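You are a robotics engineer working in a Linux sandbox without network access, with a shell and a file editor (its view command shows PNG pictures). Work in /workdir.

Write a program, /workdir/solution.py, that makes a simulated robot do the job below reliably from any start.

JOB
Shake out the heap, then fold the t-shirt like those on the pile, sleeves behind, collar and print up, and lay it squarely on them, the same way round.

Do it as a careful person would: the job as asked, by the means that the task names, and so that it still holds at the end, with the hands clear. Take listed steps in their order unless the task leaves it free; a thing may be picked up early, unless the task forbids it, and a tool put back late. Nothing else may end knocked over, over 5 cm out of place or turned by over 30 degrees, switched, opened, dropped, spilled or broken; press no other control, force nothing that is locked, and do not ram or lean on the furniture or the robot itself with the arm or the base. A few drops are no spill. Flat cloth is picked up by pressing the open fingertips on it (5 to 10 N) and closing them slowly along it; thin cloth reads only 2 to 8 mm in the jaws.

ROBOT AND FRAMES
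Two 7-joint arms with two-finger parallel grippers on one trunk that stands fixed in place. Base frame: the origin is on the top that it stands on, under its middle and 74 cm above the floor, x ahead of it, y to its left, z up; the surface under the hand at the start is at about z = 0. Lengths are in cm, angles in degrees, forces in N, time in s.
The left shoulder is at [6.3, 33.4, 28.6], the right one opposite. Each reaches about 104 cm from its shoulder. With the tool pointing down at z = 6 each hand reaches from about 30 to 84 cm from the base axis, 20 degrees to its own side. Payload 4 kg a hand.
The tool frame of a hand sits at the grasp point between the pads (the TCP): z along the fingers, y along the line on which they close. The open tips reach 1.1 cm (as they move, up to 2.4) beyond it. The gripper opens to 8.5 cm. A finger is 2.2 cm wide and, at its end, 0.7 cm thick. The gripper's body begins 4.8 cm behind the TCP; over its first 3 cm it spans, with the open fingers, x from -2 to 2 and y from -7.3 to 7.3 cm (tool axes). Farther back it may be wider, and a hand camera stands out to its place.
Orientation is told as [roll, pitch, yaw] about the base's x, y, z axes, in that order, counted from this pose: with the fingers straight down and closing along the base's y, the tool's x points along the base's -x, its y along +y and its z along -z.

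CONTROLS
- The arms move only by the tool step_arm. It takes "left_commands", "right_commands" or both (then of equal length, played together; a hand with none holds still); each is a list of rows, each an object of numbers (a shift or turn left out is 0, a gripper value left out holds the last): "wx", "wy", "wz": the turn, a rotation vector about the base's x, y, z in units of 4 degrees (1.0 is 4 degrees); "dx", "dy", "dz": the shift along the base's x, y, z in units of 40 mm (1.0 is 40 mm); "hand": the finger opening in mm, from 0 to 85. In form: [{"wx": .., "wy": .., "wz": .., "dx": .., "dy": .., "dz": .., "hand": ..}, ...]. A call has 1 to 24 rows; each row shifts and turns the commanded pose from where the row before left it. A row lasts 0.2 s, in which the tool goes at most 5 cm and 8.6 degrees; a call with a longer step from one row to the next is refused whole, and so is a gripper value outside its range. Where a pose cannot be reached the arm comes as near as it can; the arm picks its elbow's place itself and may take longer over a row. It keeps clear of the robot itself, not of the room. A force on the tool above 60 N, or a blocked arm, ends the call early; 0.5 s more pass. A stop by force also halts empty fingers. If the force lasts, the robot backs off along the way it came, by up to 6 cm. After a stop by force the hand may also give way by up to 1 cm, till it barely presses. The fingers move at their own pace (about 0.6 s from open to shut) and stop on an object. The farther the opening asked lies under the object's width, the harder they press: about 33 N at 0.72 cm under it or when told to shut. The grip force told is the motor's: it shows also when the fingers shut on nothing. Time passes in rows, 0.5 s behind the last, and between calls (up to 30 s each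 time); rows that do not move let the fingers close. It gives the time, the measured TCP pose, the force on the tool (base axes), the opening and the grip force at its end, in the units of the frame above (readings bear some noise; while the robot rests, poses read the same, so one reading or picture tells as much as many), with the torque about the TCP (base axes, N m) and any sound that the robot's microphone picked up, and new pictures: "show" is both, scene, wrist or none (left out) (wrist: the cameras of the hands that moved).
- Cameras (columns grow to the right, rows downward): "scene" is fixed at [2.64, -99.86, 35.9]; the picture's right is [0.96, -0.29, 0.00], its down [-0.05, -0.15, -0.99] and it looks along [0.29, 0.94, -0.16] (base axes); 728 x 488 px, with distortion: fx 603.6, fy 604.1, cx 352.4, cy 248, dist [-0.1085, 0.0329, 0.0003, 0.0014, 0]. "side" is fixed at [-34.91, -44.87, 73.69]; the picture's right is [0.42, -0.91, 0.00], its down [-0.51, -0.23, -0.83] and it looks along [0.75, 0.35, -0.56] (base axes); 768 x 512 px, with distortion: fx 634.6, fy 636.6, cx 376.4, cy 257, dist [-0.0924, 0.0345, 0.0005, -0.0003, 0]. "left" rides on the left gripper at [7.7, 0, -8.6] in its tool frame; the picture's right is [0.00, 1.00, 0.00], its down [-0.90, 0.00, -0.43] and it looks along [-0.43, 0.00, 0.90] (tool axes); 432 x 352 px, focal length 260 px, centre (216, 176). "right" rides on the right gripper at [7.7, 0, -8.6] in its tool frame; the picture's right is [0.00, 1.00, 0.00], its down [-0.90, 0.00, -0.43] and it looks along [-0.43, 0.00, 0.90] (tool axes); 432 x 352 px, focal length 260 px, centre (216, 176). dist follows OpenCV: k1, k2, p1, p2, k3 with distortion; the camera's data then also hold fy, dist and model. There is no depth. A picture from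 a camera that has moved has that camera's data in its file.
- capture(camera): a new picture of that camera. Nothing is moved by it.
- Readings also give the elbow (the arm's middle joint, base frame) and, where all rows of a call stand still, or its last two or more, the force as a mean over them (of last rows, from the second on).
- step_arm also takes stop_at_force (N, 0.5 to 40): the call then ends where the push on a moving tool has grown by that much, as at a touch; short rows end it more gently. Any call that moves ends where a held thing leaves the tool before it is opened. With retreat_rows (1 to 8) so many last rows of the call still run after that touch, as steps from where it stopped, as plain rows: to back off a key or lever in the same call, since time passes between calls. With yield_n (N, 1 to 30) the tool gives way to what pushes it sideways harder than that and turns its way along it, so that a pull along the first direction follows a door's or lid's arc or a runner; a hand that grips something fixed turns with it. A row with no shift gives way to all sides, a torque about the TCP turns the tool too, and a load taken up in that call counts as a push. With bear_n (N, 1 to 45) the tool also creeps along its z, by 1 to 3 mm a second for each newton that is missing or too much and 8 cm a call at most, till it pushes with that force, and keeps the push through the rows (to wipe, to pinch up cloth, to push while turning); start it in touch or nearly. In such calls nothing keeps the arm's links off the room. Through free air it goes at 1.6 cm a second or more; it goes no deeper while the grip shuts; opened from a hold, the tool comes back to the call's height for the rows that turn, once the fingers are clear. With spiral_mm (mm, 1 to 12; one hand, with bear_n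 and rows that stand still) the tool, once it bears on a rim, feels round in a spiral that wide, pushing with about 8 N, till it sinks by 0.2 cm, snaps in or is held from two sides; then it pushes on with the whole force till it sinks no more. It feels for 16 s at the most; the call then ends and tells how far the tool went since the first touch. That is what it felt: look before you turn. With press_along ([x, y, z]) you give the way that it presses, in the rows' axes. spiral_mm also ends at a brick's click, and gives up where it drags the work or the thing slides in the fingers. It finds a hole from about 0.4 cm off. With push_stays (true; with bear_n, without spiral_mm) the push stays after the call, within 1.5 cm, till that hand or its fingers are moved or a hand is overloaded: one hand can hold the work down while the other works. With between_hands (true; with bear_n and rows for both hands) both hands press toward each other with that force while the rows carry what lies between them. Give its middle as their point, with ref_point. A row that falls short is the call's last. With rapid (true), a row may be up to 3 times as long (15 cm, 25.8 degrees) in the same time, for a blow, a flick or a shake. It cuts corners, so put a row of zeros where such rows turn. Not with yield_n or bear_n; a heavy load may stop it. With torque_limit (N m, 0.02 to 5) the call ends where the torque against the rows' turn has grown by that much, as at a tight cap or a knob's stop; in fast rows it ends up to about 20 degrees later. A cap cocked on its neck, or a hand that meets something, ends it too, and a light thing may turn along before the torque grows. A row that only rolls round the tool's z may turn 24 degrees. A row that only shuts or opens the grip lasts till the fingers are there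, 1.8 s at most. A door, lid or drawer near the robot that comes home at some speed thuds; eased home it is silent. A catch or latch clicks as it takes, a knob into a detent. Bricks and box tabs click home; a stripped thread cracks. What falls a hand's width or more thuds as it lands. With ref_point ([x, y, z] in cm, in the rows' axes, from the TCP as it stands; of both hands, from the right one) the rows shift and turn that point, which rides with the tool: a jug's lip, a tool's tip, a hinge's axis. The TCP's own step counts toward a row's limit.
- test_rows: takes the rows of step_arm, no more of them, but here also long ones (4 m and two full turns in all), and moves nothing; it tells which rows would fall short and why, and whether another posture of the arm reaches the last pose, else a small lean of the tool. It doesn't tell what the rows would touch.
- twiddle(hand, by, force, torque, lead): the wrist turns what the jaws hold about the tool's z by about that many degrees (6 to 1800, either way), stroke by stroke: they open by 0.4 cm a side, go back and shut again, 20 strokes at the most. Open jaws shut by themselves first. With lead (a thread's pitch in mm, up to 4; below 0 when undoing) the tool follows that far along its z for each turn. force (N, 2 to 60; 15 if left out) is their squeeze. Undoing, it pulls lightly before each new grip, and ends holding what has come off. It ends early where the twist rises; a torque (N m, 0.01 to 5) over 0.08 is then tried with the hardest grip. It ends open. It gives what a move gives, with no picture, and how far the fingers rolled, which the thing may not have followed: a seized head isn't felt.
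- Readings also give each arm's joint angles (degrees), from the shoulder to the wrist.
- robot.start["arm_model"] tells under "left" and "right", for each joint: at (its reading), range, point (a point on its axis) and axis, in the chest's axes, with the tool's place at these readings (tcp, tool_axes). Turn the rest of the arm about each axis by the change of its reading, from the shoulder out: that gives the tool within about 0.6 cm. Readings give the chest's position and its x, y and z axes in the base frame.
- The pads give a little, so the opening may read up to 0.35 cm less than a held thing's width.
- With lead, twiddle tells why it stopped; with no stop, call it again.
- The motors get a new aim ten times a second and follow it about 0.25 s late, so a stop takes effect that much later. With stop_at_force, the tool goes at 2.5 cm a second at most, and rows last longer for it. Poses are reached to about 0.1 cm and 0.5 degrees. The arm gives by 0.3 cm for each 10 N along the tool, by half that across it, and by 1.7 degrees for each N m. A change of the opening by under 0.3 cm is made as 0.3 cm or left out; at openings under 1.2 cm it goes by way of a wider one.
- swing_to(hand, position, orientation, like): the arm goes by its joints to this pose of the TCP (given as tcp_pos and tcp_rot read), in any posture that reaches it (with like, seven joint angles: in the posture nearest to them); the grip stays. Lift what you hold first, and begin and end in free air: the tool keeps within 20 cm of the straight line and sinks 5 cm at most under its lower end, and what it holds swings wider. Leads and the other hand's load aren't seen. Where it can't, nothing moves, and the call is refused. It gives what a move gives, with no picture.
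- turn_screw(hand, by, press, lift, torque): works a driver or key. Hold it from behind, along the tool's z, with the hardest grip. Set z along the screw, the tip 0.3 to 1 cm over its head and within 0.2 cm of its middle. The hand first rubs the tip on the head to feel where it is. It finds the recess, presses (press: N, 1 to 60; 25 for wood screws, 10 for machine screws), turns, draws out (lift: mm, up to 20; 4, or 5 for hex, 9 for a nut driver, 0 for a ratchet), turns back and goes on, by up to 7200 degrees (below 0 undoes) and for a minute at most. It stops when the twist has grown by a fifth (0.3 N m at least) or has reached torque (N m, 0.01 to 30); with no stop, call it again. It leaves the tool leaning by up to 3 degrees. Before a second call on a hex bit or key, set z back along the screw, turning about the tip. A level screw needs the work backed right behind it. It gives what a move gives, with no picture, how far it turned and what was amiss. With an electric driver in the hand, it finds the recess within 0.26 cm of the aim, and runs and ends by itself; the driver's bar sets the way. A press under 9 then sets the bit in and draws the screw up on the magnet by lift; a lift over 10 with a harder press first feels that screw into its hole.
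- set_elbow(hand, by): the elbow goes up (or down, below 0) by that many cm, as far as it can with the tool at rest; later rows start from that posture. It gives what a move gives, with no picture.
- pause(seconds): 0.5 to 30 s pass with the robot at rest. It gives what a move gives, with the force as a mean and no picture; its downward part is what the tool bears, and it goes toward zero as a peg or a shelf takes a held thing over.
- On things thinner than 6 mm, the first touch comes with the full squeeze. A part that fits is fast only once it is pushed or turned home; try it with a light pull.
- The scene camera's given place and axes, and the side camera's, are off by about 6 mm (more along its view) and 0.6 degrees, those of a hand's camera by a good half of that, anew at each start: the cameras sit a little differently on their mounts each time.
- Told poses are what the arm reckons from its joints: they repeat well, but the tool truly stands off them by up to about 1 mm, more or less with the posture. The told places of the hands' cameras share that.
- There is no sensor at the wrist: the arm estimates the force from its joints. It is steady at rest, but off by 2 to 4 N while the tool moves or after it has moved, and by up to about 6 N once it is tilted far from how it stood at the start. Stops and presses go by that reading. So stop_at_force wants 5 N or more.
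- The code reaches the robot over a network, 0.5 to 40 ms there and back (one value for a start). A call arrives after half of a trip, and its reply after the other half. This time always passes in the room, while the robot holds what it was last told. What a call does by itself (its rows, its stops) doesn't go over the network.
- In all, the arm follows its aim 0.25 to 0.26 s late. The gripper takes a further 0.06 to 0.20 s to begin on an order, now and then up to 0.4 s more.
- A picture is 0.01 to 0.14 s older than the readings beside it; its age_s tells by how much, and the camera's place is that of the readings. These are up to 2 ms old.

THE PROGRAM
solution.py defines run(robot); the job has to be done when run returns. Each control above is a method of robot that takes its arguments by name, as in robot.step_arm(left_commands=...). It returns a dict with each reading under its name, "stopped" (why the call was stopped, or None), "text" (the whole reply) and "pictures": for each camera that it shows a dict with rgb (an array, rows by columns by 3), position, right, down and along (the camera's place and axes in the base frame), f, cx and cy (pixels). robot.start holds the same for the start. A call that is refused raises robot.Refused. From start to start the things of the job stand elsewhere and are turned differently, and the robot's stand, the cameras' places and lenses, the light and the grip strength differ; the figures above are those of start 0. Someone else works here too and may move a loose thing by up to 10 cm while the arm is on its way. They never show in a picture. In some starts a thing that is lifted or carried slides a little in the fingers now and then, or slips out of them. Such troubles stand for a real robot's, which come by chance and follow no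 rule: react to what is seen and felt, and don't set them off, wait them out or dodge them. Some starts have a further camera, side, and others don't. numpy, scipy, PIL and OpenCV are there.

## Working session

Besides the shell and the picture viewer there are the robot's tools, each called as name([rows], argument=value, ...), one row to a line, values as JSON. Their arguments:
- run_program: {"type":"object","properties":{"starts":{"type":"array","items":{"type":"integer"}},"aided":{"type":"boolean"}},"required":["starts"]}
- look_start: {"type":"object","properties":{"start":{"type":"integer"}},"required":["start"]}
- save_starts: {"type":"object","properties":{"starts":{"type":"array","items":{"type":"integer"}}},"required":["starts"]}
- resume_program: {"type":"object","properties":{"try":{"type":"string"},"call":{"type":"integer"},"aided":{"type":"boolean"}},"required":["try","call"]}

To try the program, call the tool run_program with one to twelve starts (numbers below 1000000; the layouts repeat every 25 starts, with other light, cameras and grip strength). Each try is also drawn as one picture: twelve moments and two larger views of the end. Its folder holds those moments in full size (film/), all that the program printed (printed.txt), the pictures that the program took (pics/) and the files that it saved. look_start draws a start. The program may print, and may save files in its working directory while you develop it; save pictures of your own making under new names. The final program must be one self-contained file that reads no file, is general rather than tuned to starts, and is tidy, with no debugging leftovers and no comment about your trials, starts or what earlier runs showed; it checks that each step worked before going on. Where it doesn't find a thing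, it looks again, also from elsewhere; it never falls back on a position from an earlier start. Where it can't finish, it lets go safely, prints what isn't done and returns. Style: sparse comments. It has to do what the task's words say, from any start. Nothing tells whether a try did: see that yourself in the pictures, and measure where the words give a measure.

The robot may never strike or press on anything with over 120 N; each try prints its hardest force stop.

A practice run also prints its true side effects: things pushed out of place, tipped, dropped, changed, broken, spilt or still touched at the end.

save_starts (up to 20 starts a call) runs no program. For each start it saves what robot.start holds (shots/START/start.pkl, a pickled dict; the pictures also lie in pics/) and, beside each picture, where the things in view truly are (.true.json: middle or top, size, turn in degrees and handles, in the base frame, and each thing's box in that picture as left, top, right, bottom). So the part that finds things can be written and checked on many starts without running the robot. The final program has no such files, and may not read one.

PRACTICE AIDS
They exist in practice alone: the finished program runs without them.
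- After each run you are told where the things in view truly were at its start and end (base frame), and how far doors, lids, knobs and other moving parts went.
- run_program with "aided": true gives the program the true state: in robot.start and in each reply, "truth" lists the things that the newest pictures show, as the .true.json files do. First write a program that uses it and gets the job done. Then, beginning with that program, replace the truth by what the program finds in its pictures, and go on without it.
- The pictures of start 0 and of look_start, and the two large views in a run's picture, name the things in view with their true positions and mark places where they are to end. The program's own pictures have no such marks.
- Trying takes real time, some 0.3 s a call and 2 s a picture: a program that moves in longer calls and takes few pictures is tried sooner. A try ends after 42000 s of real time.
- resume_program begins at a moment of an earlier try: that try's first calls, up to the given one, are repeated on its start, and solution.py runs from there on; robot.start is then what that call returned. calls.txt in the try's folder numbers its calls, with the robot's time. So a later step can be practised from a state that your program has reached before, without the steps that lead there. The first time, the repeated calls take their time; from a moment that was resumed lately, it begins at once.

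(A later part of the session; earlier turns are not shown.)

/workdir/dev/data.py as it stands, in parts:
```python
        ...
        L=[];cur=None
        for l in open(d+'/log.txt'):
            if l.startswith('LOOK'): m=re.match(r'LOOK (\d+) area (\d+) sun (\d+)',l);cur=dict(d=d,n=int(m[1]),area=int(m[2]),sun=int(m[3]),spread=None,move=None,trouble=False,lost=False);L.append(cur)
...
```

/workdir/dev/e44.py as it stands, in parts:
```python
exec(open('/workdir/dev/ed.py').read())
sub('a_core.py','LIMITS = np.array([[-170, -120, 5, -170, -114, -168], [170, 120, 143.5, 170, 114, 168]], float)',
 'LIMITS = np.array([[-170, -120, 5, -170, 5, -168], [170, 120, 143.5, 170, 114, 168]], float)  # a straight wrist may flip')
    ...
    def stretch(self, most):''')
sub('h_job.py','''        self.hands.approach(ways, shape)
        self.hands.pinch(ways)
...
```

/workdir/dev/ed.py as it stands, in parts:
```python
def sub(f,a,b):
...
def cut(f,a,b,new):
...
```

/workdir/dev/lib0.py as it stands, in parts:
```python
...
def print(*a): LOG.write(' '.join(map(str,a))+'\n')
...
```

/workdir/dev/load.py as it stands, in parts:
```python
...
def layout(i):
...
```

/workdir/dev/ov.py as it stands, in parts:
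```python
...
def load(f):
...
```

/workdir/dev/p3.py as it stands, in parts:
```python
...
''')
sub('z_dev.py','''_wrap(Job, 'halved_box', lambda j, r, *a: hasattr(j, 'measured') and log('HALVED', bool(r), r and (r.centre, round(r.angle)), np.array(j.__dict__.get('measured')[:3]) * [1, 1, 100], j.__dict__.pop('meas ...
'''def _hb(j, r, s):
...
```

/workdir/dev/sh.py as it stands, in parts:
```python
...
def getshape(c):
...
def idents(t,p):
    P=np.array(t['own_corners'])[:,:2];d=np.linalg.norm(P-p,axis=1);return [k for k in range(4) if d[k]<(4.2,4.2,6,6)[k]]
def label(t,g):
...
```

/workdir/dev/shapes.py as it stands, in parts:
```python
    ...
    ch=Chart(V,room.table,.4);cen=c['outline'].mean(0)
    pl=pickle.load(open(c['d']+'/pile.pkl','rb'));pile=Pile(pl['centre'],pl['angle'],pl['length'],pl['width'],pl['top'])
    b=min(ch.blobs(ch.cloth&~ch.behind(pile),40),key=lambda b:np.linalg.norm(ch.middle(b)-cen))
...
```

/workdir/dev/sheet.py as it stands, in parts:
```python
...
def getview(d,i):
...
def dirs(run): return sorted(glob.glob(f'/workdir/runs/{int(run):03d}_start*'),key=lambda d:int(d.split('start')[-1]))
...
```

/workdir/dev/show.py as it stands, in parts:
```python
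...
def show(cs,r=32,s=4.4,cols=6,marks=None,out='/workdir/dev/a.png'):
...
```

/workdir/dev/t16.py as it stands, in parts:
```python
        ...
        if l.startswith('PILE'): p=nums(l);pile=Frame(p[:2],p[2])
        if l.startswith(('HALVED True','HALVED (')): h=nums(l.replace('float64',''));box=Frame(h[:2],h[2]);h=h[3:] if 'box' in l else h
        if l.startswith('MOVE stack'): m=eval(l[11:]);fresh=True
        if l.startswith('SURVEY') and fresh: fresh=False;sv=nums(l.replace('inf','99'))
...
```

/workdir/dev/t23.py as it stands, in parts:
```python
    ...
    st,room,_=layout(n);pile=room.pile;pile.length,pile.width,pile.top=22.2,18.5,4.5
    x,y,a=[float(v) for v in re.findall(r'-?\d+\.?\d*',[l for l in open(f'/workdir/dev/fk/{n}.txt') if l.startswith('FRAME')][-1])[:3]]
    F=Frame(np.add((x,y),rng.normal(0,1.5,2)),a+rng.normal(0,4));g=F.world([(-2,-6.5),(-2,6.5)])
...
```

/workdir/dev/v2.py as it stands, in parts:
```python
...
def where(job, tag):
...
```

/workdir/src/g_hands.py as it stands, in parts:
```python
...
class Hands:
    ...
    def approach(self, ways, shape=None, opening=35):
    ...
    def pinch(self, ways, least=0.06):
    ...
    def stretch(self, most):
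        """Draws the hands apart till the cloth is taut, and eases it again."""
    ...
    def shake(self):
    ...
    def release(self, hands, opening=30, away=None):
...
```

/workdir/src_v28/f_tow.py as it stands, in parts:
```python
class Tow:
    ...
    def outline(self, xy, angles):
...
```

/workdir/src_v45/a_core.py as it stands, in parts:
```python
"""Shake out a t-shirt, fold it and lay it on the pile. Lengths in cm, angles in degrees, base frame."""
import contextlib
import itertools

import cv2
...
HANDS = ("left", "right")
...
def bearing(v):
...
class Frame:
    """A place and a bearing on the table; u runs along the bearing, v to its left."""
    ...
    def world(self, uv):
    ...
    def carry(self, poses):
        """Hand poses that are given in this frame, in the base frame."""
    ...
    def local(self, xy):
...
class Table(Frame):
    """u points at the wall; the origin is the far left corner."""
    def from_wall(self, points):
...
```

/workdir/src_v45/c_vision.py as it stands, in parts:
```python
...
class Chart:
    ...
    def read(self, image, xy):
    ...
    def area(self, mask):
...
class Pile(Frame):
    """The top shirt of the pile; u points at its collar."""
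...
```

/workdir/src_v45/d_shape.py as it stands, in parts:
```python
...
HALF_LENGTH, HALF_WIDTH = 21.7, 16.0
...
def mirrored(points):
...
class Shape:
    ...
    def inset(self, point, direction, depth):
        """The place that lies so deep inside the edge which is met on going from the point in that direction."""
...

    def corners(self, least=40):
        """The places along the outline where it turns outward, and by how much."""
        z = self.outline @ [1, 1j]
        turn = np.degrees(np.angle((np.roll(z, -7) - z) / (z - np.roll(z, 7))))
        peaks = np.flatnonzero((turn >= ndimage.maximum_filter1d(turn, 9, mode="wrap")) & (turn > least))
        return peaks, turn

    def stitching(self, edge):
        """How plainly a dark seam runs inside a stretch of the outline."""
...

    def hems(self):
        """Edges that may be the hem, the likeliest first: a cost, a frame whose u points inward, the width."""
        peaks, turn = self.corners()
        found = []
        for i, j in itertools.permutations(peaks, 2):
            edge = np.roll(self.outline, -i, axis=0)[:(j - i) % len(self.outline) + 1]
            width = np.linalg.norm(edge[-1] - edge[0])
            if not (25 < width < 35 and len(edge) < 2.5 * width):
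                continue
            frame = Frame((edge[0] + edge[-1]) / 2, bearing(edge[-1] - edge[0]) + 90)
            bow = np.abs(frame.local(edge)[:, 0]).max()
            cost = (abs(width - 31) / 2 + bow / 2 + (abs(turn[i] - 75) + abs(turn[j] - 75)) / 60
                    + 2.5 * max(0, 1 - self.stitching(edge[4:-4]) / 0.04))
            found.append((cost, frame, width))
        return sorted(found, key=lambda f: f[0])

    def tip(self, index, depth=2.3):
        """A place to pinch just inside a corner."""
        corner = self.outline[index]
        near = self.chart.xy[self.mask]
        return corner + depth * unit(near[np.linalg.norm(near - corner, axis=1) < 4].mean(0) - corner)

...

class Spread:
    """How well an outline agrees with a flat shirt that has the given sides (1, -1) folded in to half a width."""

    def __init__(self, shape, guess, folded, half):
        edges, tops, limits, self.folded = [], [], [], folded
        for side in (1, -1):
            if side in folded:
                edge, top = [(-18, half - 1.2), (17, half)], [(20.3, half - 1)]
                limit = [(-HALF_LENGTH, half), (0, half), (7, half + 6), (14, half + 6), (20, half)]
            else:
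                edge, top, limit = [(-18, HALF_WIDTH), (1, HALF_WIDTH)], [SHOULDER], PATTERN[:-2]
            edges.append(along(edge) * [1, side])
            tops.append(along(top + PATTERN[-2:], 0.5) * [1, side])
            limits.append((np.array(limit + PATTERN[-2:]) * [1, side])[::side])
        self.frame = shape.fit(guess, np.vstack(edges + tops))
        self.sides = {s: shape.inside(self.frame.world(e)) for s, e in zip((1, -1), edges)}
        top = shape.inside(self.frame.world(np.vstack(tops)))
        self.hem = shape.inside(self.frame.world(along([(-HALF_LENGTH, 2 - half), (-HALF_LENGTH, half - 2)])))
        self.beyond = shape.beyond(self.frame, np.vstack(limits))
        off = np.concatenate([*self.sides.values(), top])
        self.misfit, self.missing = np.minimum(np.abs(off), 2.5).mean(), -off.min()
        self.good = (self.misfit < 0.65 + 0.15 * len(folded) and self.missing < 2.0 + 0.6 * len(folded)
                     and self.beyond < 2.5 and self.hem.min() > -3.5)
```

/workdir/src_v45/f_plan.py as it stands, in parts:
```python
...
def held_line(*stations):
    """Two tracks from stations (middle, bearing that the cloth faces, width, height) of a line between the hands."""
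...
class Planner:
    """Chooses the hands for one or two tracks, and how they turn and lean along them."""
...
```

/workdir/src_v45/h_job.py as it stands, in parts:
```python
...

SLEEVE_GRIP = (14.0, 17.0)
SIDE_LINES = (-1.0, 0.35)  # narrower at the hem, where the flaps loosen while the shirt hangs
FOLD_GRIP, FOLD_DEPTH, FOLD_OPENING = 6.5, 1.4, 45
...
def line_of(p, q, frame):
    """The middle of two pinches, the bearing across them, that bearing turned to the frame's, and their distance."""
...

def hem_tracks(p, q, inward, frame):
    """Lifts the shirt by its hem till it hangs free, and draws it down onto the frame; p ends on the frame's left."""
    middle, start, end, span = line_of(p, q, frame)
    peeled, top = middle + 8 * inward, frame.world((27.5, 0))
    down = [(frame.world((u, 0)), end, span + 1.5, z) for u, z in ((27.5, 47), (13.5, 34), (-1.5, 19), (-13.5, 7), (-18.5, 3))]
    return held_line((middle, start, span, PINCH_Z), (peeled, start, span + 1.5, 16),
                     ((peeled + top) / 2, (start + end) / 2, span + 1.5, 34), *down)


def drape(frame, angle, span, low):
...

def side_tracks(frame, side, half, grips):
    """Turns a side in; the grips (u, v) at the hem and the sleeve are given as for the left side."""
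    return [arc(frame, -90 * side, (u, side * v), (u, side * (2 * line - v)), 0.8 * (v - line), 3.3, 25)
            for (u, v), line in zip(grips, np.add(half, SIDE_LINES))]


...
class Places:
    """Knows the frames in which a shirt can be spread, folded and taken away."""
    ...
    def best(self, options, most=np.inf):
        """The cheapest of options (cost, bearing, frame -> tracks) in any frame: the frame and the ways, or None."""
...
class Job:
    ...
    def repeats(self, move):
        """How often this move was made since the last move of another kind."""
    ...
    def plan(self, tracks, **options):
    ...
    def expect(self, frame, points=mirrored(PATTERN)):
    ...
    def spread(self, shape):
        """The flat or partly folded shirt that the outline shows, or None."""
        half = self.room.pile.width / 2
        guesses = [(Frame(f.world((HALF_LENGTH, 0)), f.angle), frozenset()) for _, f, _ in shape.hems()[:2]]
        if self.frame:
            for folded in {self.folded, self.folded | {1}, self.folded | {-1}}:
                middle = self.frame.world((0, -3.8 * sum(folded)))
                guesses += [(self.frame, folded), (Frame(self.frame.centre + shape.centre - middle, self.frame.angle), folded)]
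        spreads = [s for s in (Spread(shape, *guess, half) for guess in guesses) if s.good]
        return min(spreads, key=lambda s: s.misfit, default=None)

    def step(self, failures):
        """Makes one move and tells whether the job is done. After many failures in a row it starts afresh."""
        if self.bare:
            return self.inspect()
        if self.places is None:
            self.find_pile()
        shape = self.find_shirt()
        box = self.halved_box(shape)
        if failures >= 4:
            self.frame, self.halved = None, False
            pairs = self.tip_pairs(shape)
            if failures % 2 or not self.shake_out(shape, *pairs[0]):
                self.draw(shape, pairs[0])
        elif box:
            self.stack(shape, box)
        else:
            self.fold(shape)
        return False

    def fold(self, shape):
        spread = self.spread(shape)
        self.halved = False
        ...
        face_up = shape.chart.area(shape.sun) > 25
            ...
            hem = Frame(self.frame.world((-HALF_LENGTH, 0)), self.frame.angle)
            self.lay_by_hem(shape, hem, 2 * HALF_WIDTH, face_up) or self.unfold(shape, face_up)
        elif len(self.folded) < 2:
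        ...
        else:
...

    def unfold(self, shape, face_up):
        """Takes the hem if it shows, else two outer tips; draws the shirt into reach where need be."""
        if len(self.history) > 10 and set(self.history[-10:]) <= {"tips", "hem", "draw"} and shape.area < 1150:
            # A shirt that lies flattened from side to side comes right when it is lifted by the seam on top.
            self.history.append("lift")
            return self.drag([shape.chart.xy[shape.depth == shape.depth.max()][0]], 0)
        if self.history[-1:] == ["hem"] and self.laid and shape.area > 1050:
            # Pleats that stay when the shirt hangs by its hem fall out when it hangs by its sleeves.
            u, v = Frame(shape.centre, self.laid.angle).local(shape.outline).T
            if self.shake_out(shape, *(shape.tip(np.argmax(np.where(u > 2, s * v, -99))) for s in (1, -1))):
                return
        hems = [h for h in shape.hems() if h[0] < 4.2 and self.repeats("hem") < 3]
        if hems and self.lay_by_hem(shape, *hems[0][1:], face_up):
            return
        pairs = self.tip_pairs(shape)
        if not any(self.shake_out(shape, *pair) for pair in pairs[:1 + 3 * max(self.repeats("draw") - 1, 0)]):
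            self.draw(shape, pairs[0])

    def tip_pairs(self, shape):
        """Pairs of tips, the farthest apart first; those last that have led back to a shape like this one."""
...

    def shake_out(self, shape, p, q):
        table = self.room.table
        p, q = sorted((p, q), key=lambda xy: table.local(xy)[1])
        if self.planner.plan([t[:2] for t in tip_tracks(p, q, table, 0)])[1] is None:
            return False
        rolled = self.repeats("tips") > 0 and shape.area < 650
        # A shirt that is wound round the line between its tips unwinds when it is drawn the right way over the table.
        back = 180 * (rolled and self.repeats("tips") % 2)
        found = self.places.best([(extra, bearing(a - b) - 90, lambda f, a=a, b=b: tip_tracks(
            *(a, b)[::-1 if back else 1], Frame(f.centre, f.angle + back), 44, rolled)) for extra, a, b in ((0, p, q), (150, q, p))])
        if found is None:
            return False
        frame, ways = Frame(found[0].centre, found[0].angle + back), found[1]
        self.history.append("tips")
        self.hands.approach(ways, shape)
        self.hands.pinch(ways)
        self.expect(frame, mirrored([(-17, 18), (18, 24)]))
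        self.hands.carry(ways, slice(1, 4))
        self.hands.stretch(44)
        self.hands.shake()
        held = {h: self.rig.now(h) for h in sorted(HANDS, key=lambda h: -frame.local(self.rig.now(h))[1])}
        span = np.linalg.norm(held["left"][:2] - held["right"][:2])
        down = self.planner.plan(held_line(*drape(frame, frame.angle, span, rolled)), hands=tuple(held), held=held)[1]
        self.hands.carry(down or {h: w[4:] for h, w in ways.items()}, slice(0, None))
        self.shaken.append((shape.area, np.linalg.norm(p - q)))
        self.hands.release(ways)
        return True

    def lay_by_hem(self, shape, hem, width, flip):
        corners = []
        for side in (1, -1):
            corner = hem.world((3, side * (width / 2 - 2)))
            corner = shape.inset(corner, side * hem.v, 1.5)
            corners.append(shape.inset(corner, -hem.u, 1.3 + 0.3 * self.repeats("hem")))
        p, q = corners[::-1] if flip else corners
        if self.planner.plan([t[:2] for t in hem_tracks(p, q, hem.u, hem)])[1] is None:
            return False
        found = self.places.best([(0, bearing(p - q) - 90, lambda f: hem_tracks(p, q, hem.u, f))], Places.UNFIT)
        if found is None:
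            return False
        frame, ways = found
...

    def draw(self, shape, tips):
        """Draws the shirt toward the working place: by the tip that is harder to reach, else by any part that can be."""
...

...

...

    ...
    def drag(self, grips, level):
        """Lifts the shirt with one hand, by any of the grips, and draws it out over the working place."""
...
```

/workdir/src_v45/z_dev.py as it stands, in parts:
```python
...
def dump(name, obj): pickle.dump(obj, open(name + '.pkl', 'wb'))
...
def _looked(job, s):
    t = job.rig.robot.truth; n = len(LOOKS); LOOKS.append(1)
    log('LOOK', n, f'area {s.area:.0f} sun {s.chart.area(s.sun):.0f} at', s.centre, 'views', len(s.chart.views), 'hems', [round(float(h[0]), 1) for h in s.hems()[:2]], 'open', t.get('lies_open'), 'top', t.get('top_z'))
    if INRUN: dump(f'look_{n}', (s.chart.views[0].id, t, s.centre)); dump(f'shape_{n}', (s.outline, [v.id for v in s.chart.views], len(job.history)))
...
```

```bash
cd /workdir && python3 - <<'E'
exec(open('dev/ed.py').read())
cut('d_shape.py','    def hems(self):','    def tip(self','''    @functools.cached_property
    def edges(self):
        """The stretches of the outline from corner to corner, those first that are best to take the shirt by."""
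        peaks, turn = self.corners(30)
        found = [Edge(self, i, j, turn[[i, j]]) for i, j in itertools.permutations(peaks, 2)
                 if (j - i) % len(turn) <= len(turn) / 2 and 14 < np.linalg.norm(self.outline[i] - self.outline[j]) < 40]
        return sorted(found, key=lambda edge: -edge.promise)

    def hems(self):
        """The edges that may be the whole hem, the likeliest first."""
        return sorted((edge for edge in self.edges if edge.doubt < np.inf), key=lambda edge: edge.doubt)

    def hem_grips(self, hem, width, depth):
        corners = [self.inset(hem.world((3, s * (width / 2 - 2))), s * hem.v, 1.5) for s in (1, -1)]
        return [self.inset(corner, -hem.u, depth) for corner in corners]

''')
sub('d_shape.py','class Spread:','''class Edge(Frame):
    """A stretch of an outline between two corners; u points inward.

    Its doubt tells how unlike the whole hem it is; its promise, how like the hem or a side, even if partly hidden.
    """

    def __init__(self, shape, i, j, turns):
        points = np.roll(shape.outline, -i, axis=0)[:(j - i) % len(shape.outline) + 1]
        super().__init__((points[0] + points[-1]) / 2, bearing(points[-1] - points[0]) + 90)
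        self.ends, self.width = (i, j), np.linalg.norm(points[-1] - points[0])
        seam, bow = min(shape.stitching(points[4:-4]) / 0.04, 1), np.abs(self.local(points)[:, 0]).max()
        self.doubt = np.inf
        if 25 < self.width < 35 and len(points) < 2.5 * self.width and turns.min() > 40:
            self.doubt = abs(self.width - 31) / 2 + bow / 2 + np.abs(turns - 75).sum() / 60 + 2.5 * (1 - seam)
        from_print = 22
        if shape.chart.area(shape.sun) > 8:
            from_print = np.linalg.norm(points[[0, -1]] - shape.chart.middle(shape.sun), axis=1).min(initial=22)
        self.promise = (2.5 * seam + 0.2 * from_print + 0.3 * self.local(shape.centre)[0]
                        - 0.35 * abs(self.width - 30) + 0.015 * min(turns.min(), 90))


class Spread:''')
sub('a_core.py','import contextlib\n','import contextlib\nimport functools\n')
sub('d_shape.py','def corners(self, least=40)','def corners(self, least)')
cut('h_job.py','def hem_tracks(','def side_tracks(','''def drape(frame, angle, span, stations):
    return [(frame.world((u, 0)), angle, span, z) for u, z in stations]


def hem_tracks(p, q, inward, frame):
    """Lifts the shirt by its hem till it hangs free, and draws it down onto the frame; p ends on the frame's left."""
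    middle, start, end, span = line_of(p, q, frame)
    peeled, taut = middle + 8 * inward, span + 1.5
    top = drape(frame, end, taut, HEM_DRAPE)[0]
    return held_line((middle, start, span, PINCH_Z), (peeled, start, taut, 16), ((peeled + top[0]) / 2, (start + end) / 2, taut, 34),
                     top, *drape(frame, end, max(taut, HEM_SPAN), HEM_DRAPE[1:]))


def tip_tracks(p, q, frame, widest=0, stations=TIP_DRAPE):
    """Lifts the shirt by two tips, spreads it in the air and draws it down onto the frame."""
    middle, start, end, span = line_of(p, q, frame)
    top = drape(frame, end, span, stations)[0]
    return held_line((middle, start, span, PINCH_Z), (middle, start, span, 14), ((middle + top[0]) / 2, (start + end) / 2, span, 28),
                     top, *drape(frame, end, max(widest, span), stations))


''')
sub('h_job.py','SLEEVE_GRIP = (14.0, 17.0)\n','''HEM_SPAN, TIP_SPAN = 30.5, 44.0
HEM_DRAPE = ((27.5, 47), (13.5, 34), (-1.5, 19), (-13.5, 7), (-18.5, 3))  # u and z of the hands
TIP_DRAPE = ((-15, 37), (0, 21), (17, 3.5))
LOW_DRAPE = ((-15, 37), (-8, 15), (3, 7), (17, 3.5))
SLEEVE_GRIP = (14.0, 17.0)
''')
sub('h_job.py','''[(Frame(f.world((HALF_LENGTH, 0)), f.angle), frozenset()) for _, f, _ in shape.hems()[:2]]''','''[(Frame(hem.world((HALF_LENGTH, 0)), hem.angle), frozenset()) for hem in shape.hems()[:2]]''')
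sub('h_job.py','''            self.lay_by_hem(shape, hem, 2 * HALF_WIDTH, face_up) or self.unfold(shape, face_up)''','''            self.lay_by_hem(shape, hem, shape.hem_grips(hem, 2 * HALF_WIDTH, 1.3), face_up) or self.unfold(shape, face_up)''')
cut('h_job.py','    def unfold(self','        pairs = self.tip_pairs(shape)\n        if not any','''    def unfold(self, shape, face_up):
        """Takes the hem if it shows, else the likeliest edge, else two outer tips; draws the shirt into reach where need be."""
        if len(self.history) > 12 and set(self.history[-12:]) <= {"tips", "hem", "draw"} and shape.area < 1100:
            self.history.append("lift")
            return self.drag([shape.chart.xy[shape.depth == shape.depth.max()][0]], 0)
        tries = self.repeats("hem")
        edges = [edge for edge in shape.edges[:2] if edge.promise > 7.5 and shape.area > 480]
        if tries > 1 and shape.area > 1100 and edges and self.laid and edges[0].u @ self.laid.u > 0.8:
            # Pleats that stay when the shirt hangs by its hem fall out when it hangs by its sleeves.
            u, v = Frame(shape.centre, self.laid.angle).local(shape.outline).T
            if self.shake_out(shape, *(shape.tip(np.argmax(np.where(u > 2, s * v, -99))) for s in (1, -1))):
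                return
        options = [(hem, shape.hem_grips(hem, hem.width, 1.3 + 0.3 * tries)) for hem in shape.hems()[:1] if hem.doubt < 4.2]
        options += [(edge, [shape.tip(i) for i in edge.ends]) for edge in edges if not options]
        if tries < 3 and any(self.lay_by_hem(shape, *option, face_up) for option in options):
            return
''')
cut('h_job.py','    def shake_out(self','    def draw(self','''    def shake_out(self, shape, p, q):
        table = self.room.table
        p, q = sorted((p, q), key=lambda xy: table.local(xy)[1])
        if self.planner.plan([t[:2] for t in tip_tracks(p, q, table)])[1] is None:
            return False
        rolled = self.repeats("tips") > 0 and shape.area < 650
        # A shirt that is wound round the line between its tips unwinds when it is drawn the right way over the table.
        back, stations = 180 * (rolled and self.repeats("tips") % 2), LOW_DRAPE if rolled else TIP_DRAPE
        found = self.places.best([(extra, bearing(a - b) - 90, lambda f, a=a, b=b: tip_tracks(
            *(a, b)[::-1 if back else 1], Frame(f.centre, f.angle + back), TIP_SPAN, stations)) for extra, a, b in ((0, p, q), (150, q, p))])
        if found is None:
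            return False
        frame, ways = Frame(found[0].centre, found[0].angle + back), found[1]
        self.history.append("tips")
        self.hands.approach(ways, shape)
        self.hands.pinch(ways)
        self.expect(frame, mirrored([(-17, 18), (18, 24)]))
        self.hands.carry(ways, slice(1, 4))
        self.hands.stretch(TIP_SPAN)
        self.hands.shake()
        self.hands.carry(self.way_down(frame, stations) or ways, slice(-len(stations), None))
        self.shaken.append((shape.area, np.linalg.norm(p - q)))
        self.hands.release(ways)
        return True

    def lay_by_hem(self, shape, hem, grips, flip):
        p, q = grips[::-1] if flip else grips
        if self.planner.plan([t[:2] for t in hem_tracks(p, q, hem.u, hem)])[1] is None:
            return False
        found = self.places.best([(0, bearing(p - q) - 90, lambda f: hem_tracks(p, q, hem.u, f))], Places.UNFIT)
        if found is None:
            return False
        frame, ways = found
        self.history.append("hem")
        self.laid = None
        self.hands.approach(ways, shape)
        self.hands.pinch(ways)
        self.expect(frame)
        self.hands.carry(ways, slice(1, 4))
        if np.linalg.norm(p - q) < HEM_SPAN - 2.5:
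            self.hands.stretch(HEM_SPAN)
            ways = self.way_down(frame, HEM_DRAPE) or ways
        self.hands.carry(ways, slice(1 - len(HEM_DRAPE), None))
        self.laid = frame
        self.hands.release(ways)
        return True

    def way_down(self, frame, stations):
        """The ways that lay the hanging shirt down with the hands as far apart as they now are, or None."""
        held = {h: self.rig.now(h) for h in sorted(HANDS, key=lambda h: -frame.local(self.rig.now(h))[1])}
        span = np.linalg.norm(held["left"][:2] - held["right"][:2])
        return self.planner.plan(held_line(*drape(frame, frame.angle, span, stations)), hands=tuple(held), held=held)[1]

''')
sub('z_dev.py',"[round(float(h[0]), 1) for h in s.hems()[:2]]","[round(float(h.doubt), 1) for h in s.hems()[:2]], 'edges', [(round(float(e.promise), 1), round(float(e.width))) for e in s.edges[:2]]")
E
grep -n "hems()\|\.corners(" src/*.py dev/fake.py dev/v4.py | cut -c1-170
cat > dev/t36.py <<'E'
exec(open('/workdir/dev/sh.py').read())
from collections import Counter
C=Counter()
for k,c in enumerate(D):
    if k%2!=int(sys.argv[1]) or '714' in c['d']: continue
    s=getshape(c)
    if s is None: continue
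    ed=[e for e in s.edges[:2] if e.promise>7.5 and s.area>480];h=[h for h in s.hems()[:1] if h.doubt<4.2]
    first='first' if c['n']<3 else 'later'
    try:
      if h: C[first,'hem',label(c['truth'],s.hem_grips(h[0],h[0].width,1.3)),'edge same' if ed and ed[0] is h[0] else 'edge '+(label(c['truth'],[s.tip(i) for i in ed[0].ends]) if ed else 'none')]+=1
      elif ed: C[first,'edge',label(c['truth'],[s.tip(i) for i in ed[0].ends]),'was '+(label(c['truth'],c['grips']) if first=='first' and len(c['grips'])==2 else '')]+=1
      else: C[first,'tips','','']+=1
    except Trouble: C[first,'trouble','','']+=1
pickle.dump(C,open(f'/tmp/c{sys.argv[1]}.pkl','wb'))
E
(python3 dev/t36.py 0 & python3 dev/t36.py 1; wait) 2>&1 | tail -5; python3 -c "
import pickle
C=sum((pickle.load(open(f'/tmp/c{i}.pkl','rb')) for i in (1,)),pickle.load(open('/tmp/c0.pkl','rb')))
for k in sorted(C): print(k,C[k])"
```

```text
src/d_shape.py:82:        peaks, turn = self.corners(30)
src/h_job.py:186:        guesses = [(Frame(hem.world((HALF_LENGTH, 0)), hem.angle), frozenset()) for hem in shape.hems()[:2]]
src/h_job.py:244:        options = [(hem, shape.hem_grips(hem, hem.width, 1.3 + 0.3 * tries)) for hem in shape.hems()[:1] if hem.doubt < 4.2]
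src/h_job.py:254:        peaks, turn = shape.corners(30)
src/h_job.py:330:        others = [shape.tip(i) for i in sorted(shape.corners(25)[0], key=lambda i: -shape.outline[i] @ shift)] + [shape.centre]
src/z_dev.py:46:    log('LOOK', n, f'area {s.area:.0f} sun {s.chart.area(s.sun):.0f} at', s.centre, 'views', len(s.chart.views), 'hems', [round(float(h.doubt), 1) for h i
('first', 'edge', 'HH', 'was CC') 2
('first', 'edge', 'HH', 'was diag') 1
('first', 'edge', 'side', 'was CC') 2
('first', 'edge', 'side', 'was HH') 1
('first', 'edge', 'side', 'was diag') 1
('first', 'hem', 'CC', 'edge none') 2
('first', 'hem', 'HH', 'edge same') 59
('first', 'tips', '', '') 107
('later', 'edge', 'HH', 'was ') 43
('later', 'edge', 'bad', 'was ') 20
('later', 'edge', 'diag', 'was ') 1
('later', 'edge', 'side', 'was ') 39
('later', 'hem', 'HH', 'edge same') 72
('later', 'hem', 'bad', 'edge HH') 1
('later', 'hem', 'bad', 'edge bad') 1
('later', 'hem', 'bad', 'edge none') 1
('later', 'hem', 'bad', 'edge same') 5
('later', 'hem', 'diag', 'edge same') 1
('later', 'hem', 'diag', 'edge side') 1
('later', 'hem', 'side', 'edge HH') 1
('later', 'hem', 'side', 'edge diag') 1
('later', 'hem', 'side', 'edge same') 6
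('later', 'tips', '', '') 59
('later', 'trouble', '', '') 1
```

```bash
cd /workdir && python3 - <<'E'
exec(open('dev/ed.py').read())
cut('d_shape.py','    def hems(self):','    def hem_grips','')
cut('d_shape.py','''    """A stretch of an outline between two corners; u points inward.''','''
    def __init__(self, shape, i, j''','''    """A stretch of an outline between two corners, with u inward. Its promise tells how like the hem or a side it is."""
''')
cut('d_shape.py','        self.doubt = np.inf\n','        from_print = 22','''        self.whole_hem = (abs(self.width - 30) < 5 and len(points) < 2.5 * self.width and turns.min() > 40
                          and abs(self.width - 31) / 2 + bow / 2 + np.abs(turns - 75).sum() / 60 - 2.5 * seam < 1.7)
''')
sub('h_job.py','for hem in shape.hems()[:2]]','for hem in shape.edges[:2]]')
cut('h_job.py','        options = [(hem, shape.hem_grips','        pairs = self.tip_pairs(shape)\n        if not any','''        for edge in edges * (tries < 3):
            grips = shape.hem_grips(edge, edge.width, 1.3 + 0.3 * tries) if edge.whole_hem else [*map(shape.tip, edge.ends)]
            if self.lay_by_hem(shape, edge, grips, face_up):
                return
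''')
sub('h_job.py','edges = [edge for edge in shape.edges[:2] if edge.promise > 7.5 and shape.area > 480]','edges = [edge for edge in shape.edges[:2] if edge.promise > max(7.5, shape.edges[0].promise - 1) and shape.area > 480]')
sub('h_job.py','"""Takes the hem if it shows, else the likeliest edge, else two outer tips; draws the shirt into reach where need be."""','"""Takes the hem or a side if one shows, else two outer tips; draws the shirt into reach where need be."""')
sub('z_dev.py',"'hems', [round(float(h.doubt), 1) for h in s.hems()[:2]], 'edges', [(round(float(e.promise), 1), round(float(e.width))) for e in s.edges[:2]]","'edges', [(round(float(e.promise), 1), round(float(e.width)), bool(e.whole_hem)) for e in s.edges[:2]]")
E
sed -n '/def unfold/,/def tip_pairs/p' src/h_job.py
cat > dev/t37.py <<'E'
# halved-stage views
exec(open('/workdir/dev/sh.py').read())
cs=[c for c in D if c['move']=='stack' and c['prev']=='half' and c['d'][-12:-9]>='041'];print(len(cs))
show(cs[-72:],r=17,s=5.4,cols=9,marks=[([],c['d'][-11:-9]) for c in cs[-72:]])
E
python3 dev/t37.py
```

```text
    def unfold(self, shape, face_up):
        """Takes the hem or a side if one shows, else two outer tips; draws the shirt into reach where need be."""
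        if len(self.history) > 12 and set(self.history[-12:]) <= {"tips", "hem", "draw"} and shape.area < 1100:
            self.history.append("lift")
            return self.drag([shape.chart.xy[shape.depth == shape.depth.max()][0]], 0)
        tries = self.repeats("hem")
        edges = [edge for edge in shape.edges[:2] if edge.promise > max(7.5, shape.edges[0].promise - 1) and shape.area > 480]
        if tries > 1 and shape.area > 1100 and edges and self.laid and edges[0].u @ self.laid.u > 0.8:
            # Pleats that stay when the shirt hangs by its hem fall out when it hangs by its sleeves.
            u, v = Frame(shape.centre, self.laid.angle).local(shape.outline).T
            if self.shake_out(shape, *(shape.tip(np.argmax(np.where(u > 2, s * v, -99))) for s in (1, -1))):
                return
        for edge in edges * (tries < 3):
            grips = shape.hem_grips(edge, edge.width, 1.3 + 0.3 * tries) if edge.whole_hem else [*map(shape.tip, edge.ends)]
            if self.lay_by_hem(shape, edge, grips, face_up):
                return
        pairs = self.tip_pairs(shape)
        if not any(self.shake_out(shape, *pair) for pair in pairs[:1 + 3 * max(self.repeats("draw") - 1, 0)]):
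            self.draw(shape, pairs[0])

    def tip_pairs(self, shape):
57
```

View /workdir/dev/a.png

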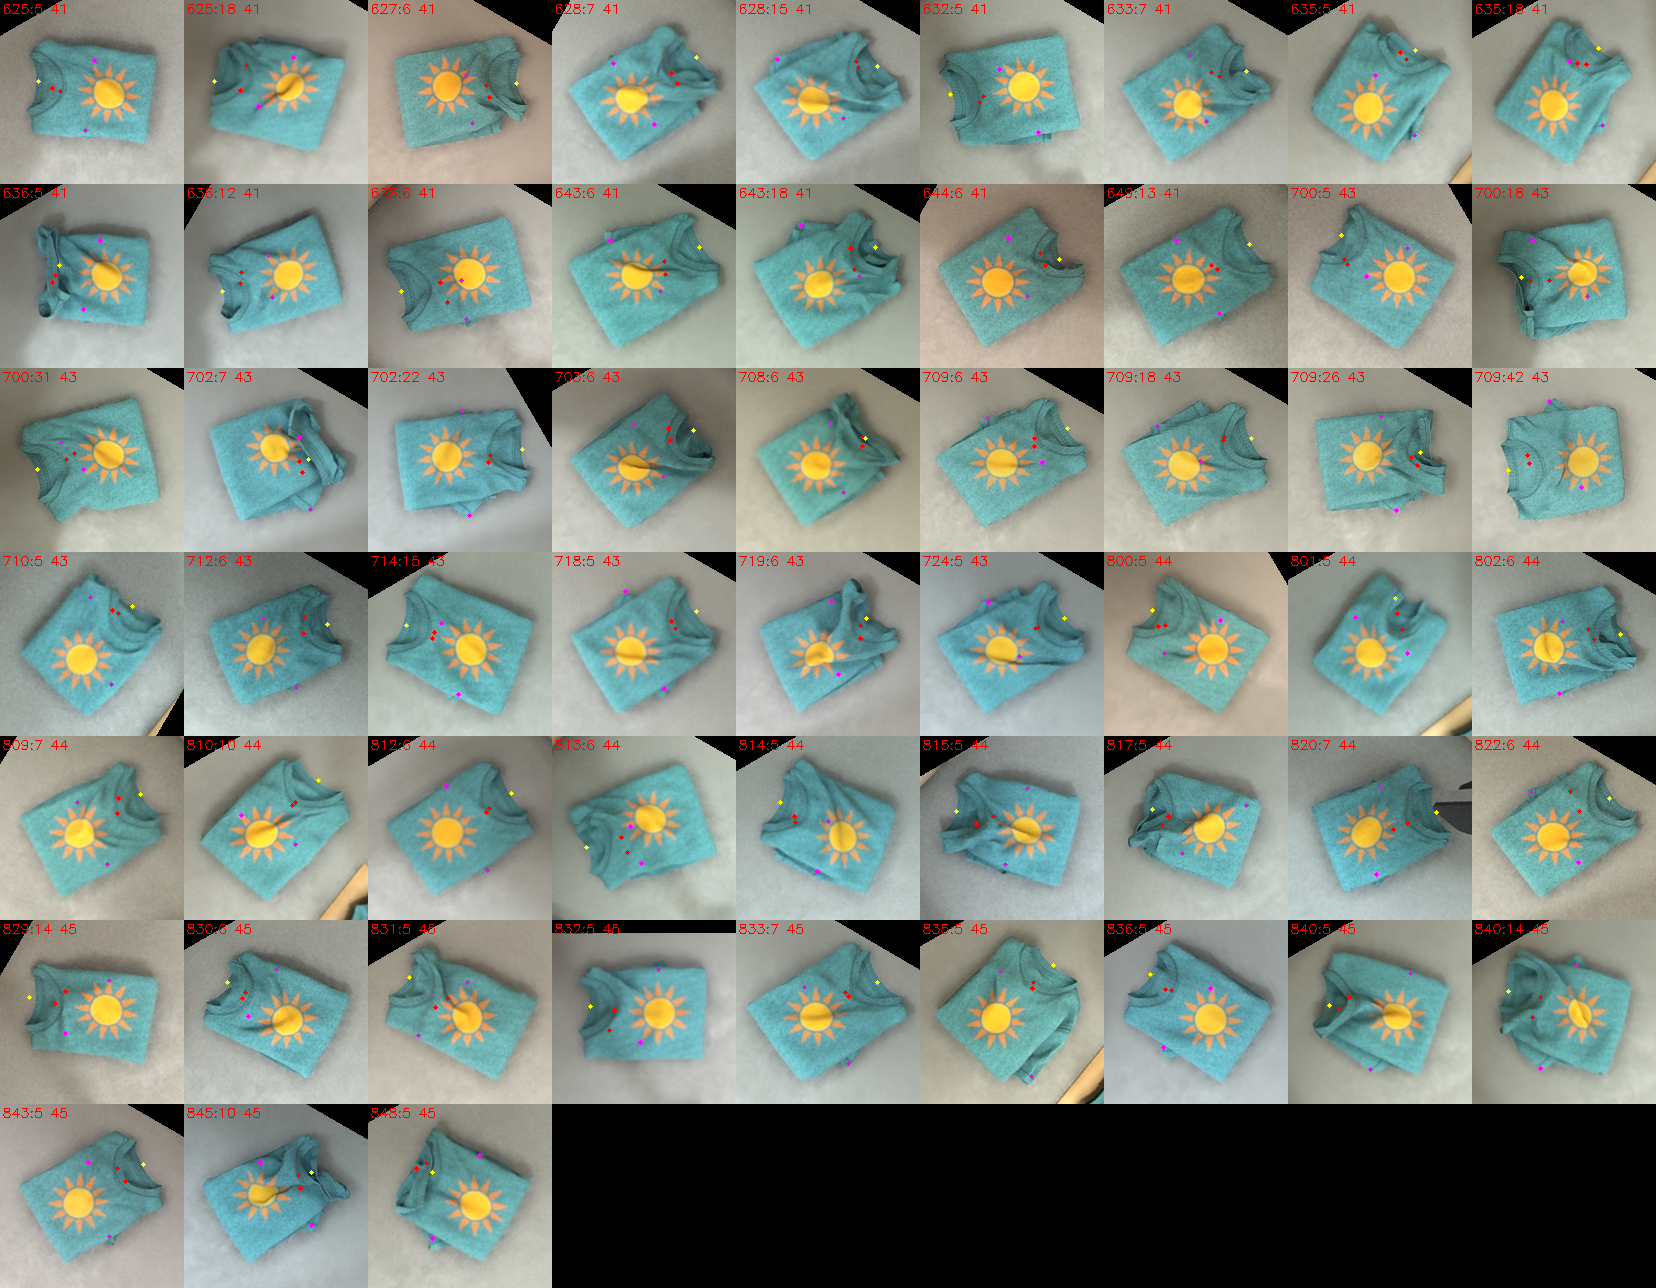

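```bash
cd /workdir && cat > dev/t38.py <<'E'
# cuffs: in the strip, halved, on the pile (u, v in the shirt's own frame)
exec(open('/workdir/dev/sh.py').read())
import re
nums=lambda s:np.array([float(x) for x in re.findall(r'-?\d+\.?\d*',s.replace('float64',''))])
out=[]
for run in map(int,sys.argv[1:]):
  for d in dirs(run):
    fresh=False;strip=None;flat=None
    for l in open(d+'/log.txt'):
        if l.startswith('LOOK'): look=int(l.split()[1]);t=pickle.load(open(f'{d}/look_{look}.pkl','rb'))[1];C=np.array(t['own_corners'])[2:] if t else None
        if l.startswith('PILE'): p=nums(l);pile=Frame(p[:2],p[2])
        if l.startswith('SPREAD [] '): p=nums(l);flat=Frame(p[:2],p[2]).local(C)
        if l.startswith('SPREAD [-1, 1]'): p=nums(l);strip=Frame(p[2:4],p[4]).local(C)
        if l.startswith('HALVED (') : h=nums(l);half=Frame(h[:2],h[2]).local(C);size=h[6:9]
        if l.startswith('MOVE stack'): fresh=True
        if l.startswith('END') and fresh and strip is not None:
            fresh=False;t=eval(l[l.index('{'):]);c=pile.local(t['corners']);mid=np.mean([c[:,1].mean(),pile.local(t['centre'])[1]]);e=pile.local(np.array(t['own_corners'])[2:])-[0,mid]
            for k in(0,1): out.append((d[-12:-9],d[-3:],*flat[k],*strip[k],*half[k],*e[k],size[1]))
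R=np.array([o[2:] for o in out]);R[:,[1,3,5,7]]*=np.sign(R[:,1:2]);R[:,[5,7]]*=-1
print('flat u v | strip u v | halved u v | end u v | width')
for o,r in sorted(zip(out,R),key=lambda x:-x[1][7])[:22]: print(*o[:2],r)
print(len(R),'percentiles');print(np.percentile(R,[10,50,90],axis=0));print(np.corrcoef(R.T)[7].round(2).tolist())
E
python3 dev/t38.py 41 43 44 45
```

```text
Traceback (most recent call last):
  File "/workdir/dev/t38.py", line 18, in <module>
    for k in(0,1): out.append((d[-12:-9],d[-3:],*flat[k],*strip[k],*half[k],*e[k],size[1]))
                                                                    ^^^^
NameError: name 'half' is not defined
```

```bash
cd /workdir && sed -i 's/fresh=False;strip=None;flat=None/fresh=False;strip=None;flat=None;half=None/; s/and fresh and strip is not None:/and fresh and strip is not None and half is not None:/' dev/t38.py && python3 dev/t38.py 41 43 44 45
```

```text
flat u v | strip u v | halved u v | end u v | width
045 835 [ 7.6 15.5  9.1  5.3 -6.8 10.3 -8.  10.4 20.7]
045 840 [ 8.8 17.9 13.   6.3 -1.7 10.4  0.6 10.1 19. ]
044 802 [ 8.5 16.8 11.3  5.8 -3.5  8.8  1.   9.8 16.8]
044 814 [ 9.4 17.1 12.2  7.  -1.3  7.9 -0.7  9.2 18. ]
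045 848 [ 9.2 17.1 11.9  7.8  0.6  9.   1.3  9.1 19. ]
044 822 [ 9.1 16.9 12.9  7.7 -0.9  8.7  2.3  9.  16.8]
045 840 [11.3 17.  10.8  6.6 -0.6  9.3  0.6  8.8 19.9]
045 840 [10.1 19.2 11.7  6.5 -3.4  8.6 -2.   8.8 19. ]
045 843 [ 9.  15.7 10.   5.7 -1.2  8.1 -0.   8.  16.8]
045 848 [ 8.  14.7 10.9  4.9 -0.2  8.5  1.6  7.8 19. ]
045 832 [10.3 18.6 10.7  4.1 -3.   7.8  1.7  7.8 17.1]
045 840 [ 9.7 18.7 12.9  7.4  2.  10.7  5.2  7.6 19.9]
044 812 [11.3 15.6 13.8  6.5  0.5  8.6  4.5  7.2 17.3]
044 820 [11.4 23.3 11.7  7.2 -4.2  7.7 -3.6  7.2 17.2]
044 800 [ 8.  15.9  9.9  5.5  1.3  7.4  1.8  7.1 18.9]
044 822 [10.6 16.  12.   6.9 -1.9  7.   1.   6.9 16.8]
044 817 [ 9.3 21.7 11.5  5.8 -8.3  7.  -9.8  6.9 16.7]
045 845 [ 7.5 18.7  5.9  4.   0.   6.7  2.1  6.8 16.4]
045 830 [ 8.4 15.2 12.9  5.   3.   7.1  3.   6.7 16.6]
044 815 [ 7.5 17.1  8.8  5.  -0.8  7.   3.   6.6 16.5]
045 845 [ 8.8 14.7  6.9  7.7  3.2  7.7  5.1  6.5 16.4]
044 820 [11.  21.8 12.1  5.4  3.   6.8  3.4  6.5 17.2]
48 percentiles
[[ 7.6 14.8  8.9  4.  -3.1  4.3 -1.   3.9 16.4]
 [ 9.2 17.1 11.3  5.8  0.   7.   2.1  6.4 17.1]
 [11.3 22.1 13.   7.4  3.3  9.1  4.9  9.  19. ]]
[-0.01, -0.17, 0.0, 0.26, -0.52, 0.84, -0.35, 1.0, 0.33]
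```

```bash
cd /workdir && grep -E "^(TABLE|PILE|SPREAD|FRAME|MOVE)" runs/045_start833/log.txt | sed -n '1,2p;22,32p' | cut -c1-200; cat > dev/t39.py <<'E'
exec(open('/workdir/dev/sh.py').read())
import re
nums=lambda s:np.array([float(x) for x in re.findall(r'-?\d+\.?\d*',s.replace('float64',''))])
d='/workdir/runs/045_start833';s,room,_=layout(8);pl=pickle.load(open(d+'/pile.pkl','rb'));room.pile=Pile(pl['centre'],pl['angle'],pl['length'],pl['width'],pl['top']);room.table=Table(*getview(d,0)[3])
P=Planner(room);half=room.pile.width/2
S=[l for l in open(d+'/log.txt') if l.startswith('SPREAD')]
for l in S[-7:-2]:
    p=nums(l[l.index(']')+1:]);f=Frame(p[:2],p[2])
    print(l[:40],'wall',room.table.from_wall(f.world([(-20,-14.8),(14,-17),(-20,14.8),(14,17)])))
    for side in(1,-1): print('  ',side,[round(P.plan(side_tracks(f,side,half,g),turns=t)[0]) if P.plan(side_tracks(f,side,half,g),turns=t)[1] else None for g in([(-20,14.8),(14,17)],[(-18,14),(14,15.5)],[(-16,14),(12,15)]) for t in((0,20,-20),(0,30,-30,60,-60,90))])
E
python3 dev/t39.py
```

```text
TABLE [88.1 10.9] -45.0
PILE [-22.1 -17.3] [-63.6  22.4  18.5   4.6]
MOVE tips {'r': ([23.4, 12.1, 2.7, 15.0], [9.4, 15.7, 3.5]), 'l': ([54.4, 20.4, 2.7, -165.0], [47.6, 37.7, 3.5])}
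FRAME (array([37., 12.]), 120.0, 173)
MOVE tips {'r': ([12.0, 14.7, 2.7, -159.8], [9.4, 15.7, 3.5]), 'l': ([53.2, 29.8, 2.7, -159.8], [47.6, 37.7, 3.5])}
FRAME (array([37., 12.]), 120.0, 173)
MOVE tips {'r': ([34.2, -4.5, 2.7, 71.8], [9.4, 15.7, 3.5]), 'l': ([47.9, 37.3, 2.7, -108.2], [47.6, 37.7, 3.5])}
FRAME (array([37., 12.]), 120.0, 173)
MOVE hem {'r': ([32.6, -6.7, 2.7, 36.4], [32.7, -11.8, 3.0]), 'l': ([56.6, 11.0, 2.7, 56.4], [59.8, 3.8, 3.0])}
SPREAD [] [37.1 14. ] 118 misfit 0.24 missing 0.9 beyond 0.8 hem 0.1..0.3 sides [[0.1, 0.2, 0.3], [-0.1, 0.0, 0.1]]
FRAME (array([31.,  6.]), 285.0, 282)
MOVE hem {'l': ([59.2, 2.9, 2.7, 27.9], [40.9, 27.8, 3.0]), 'r': ([33.6, -10.6, 2.7, 27.9], [11.5, 19.9, 3.0])}
SPREAD [] [29.4  7.5] -74 misfit 0.46 missing 1.8 beyond 1.3 hem -0.5..0.5 sides [[-0.7, -0.3, -0.1], [-0.8, -0.3, 0.0]]
SPREAD [-1, 1] [37.2 13.4] 122 misfit 0. wall [15.  47.6 21.6 55.2]
   1 [7, 7, 8, 8, 8, 8]
   -1 [10, 10, 10, 10, 10, 10]
SPREAD [] [37.1 14. ] 118 misfit 0.24 mi wall [14.8 46.7 23.5 56.6]
   1 [12, 12, 11, 11, 8, 8]
   -1 [9, 9, 10, 10, 10, 10]
SPREAD [] [29.4  7.5] -74 misfit 0.46 mi wall [63.8 35.1 49.4 18.6]
   1 [17, 17, 17, 17, 16, 16]
   -1 [39, 39, 23, 23, 31, 31]
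SPREAD [1] [30.2  8.2] -75 misfit 0.30 m wall [63.8 35.4 49.  18.4]
   1 [17, 17, 16, 16, 14, 14]
   -1 [113, 113, 21, 21, 31, 31]
SPREAD [1] [30.3  8.2] -75 misfit 0.30 m wall [63.7 35.3 48.9 18.3]
   1 [17, 17, 16, 16, 13, 13]
   -1 [107, 107, 21, 21, 31, 31]
```

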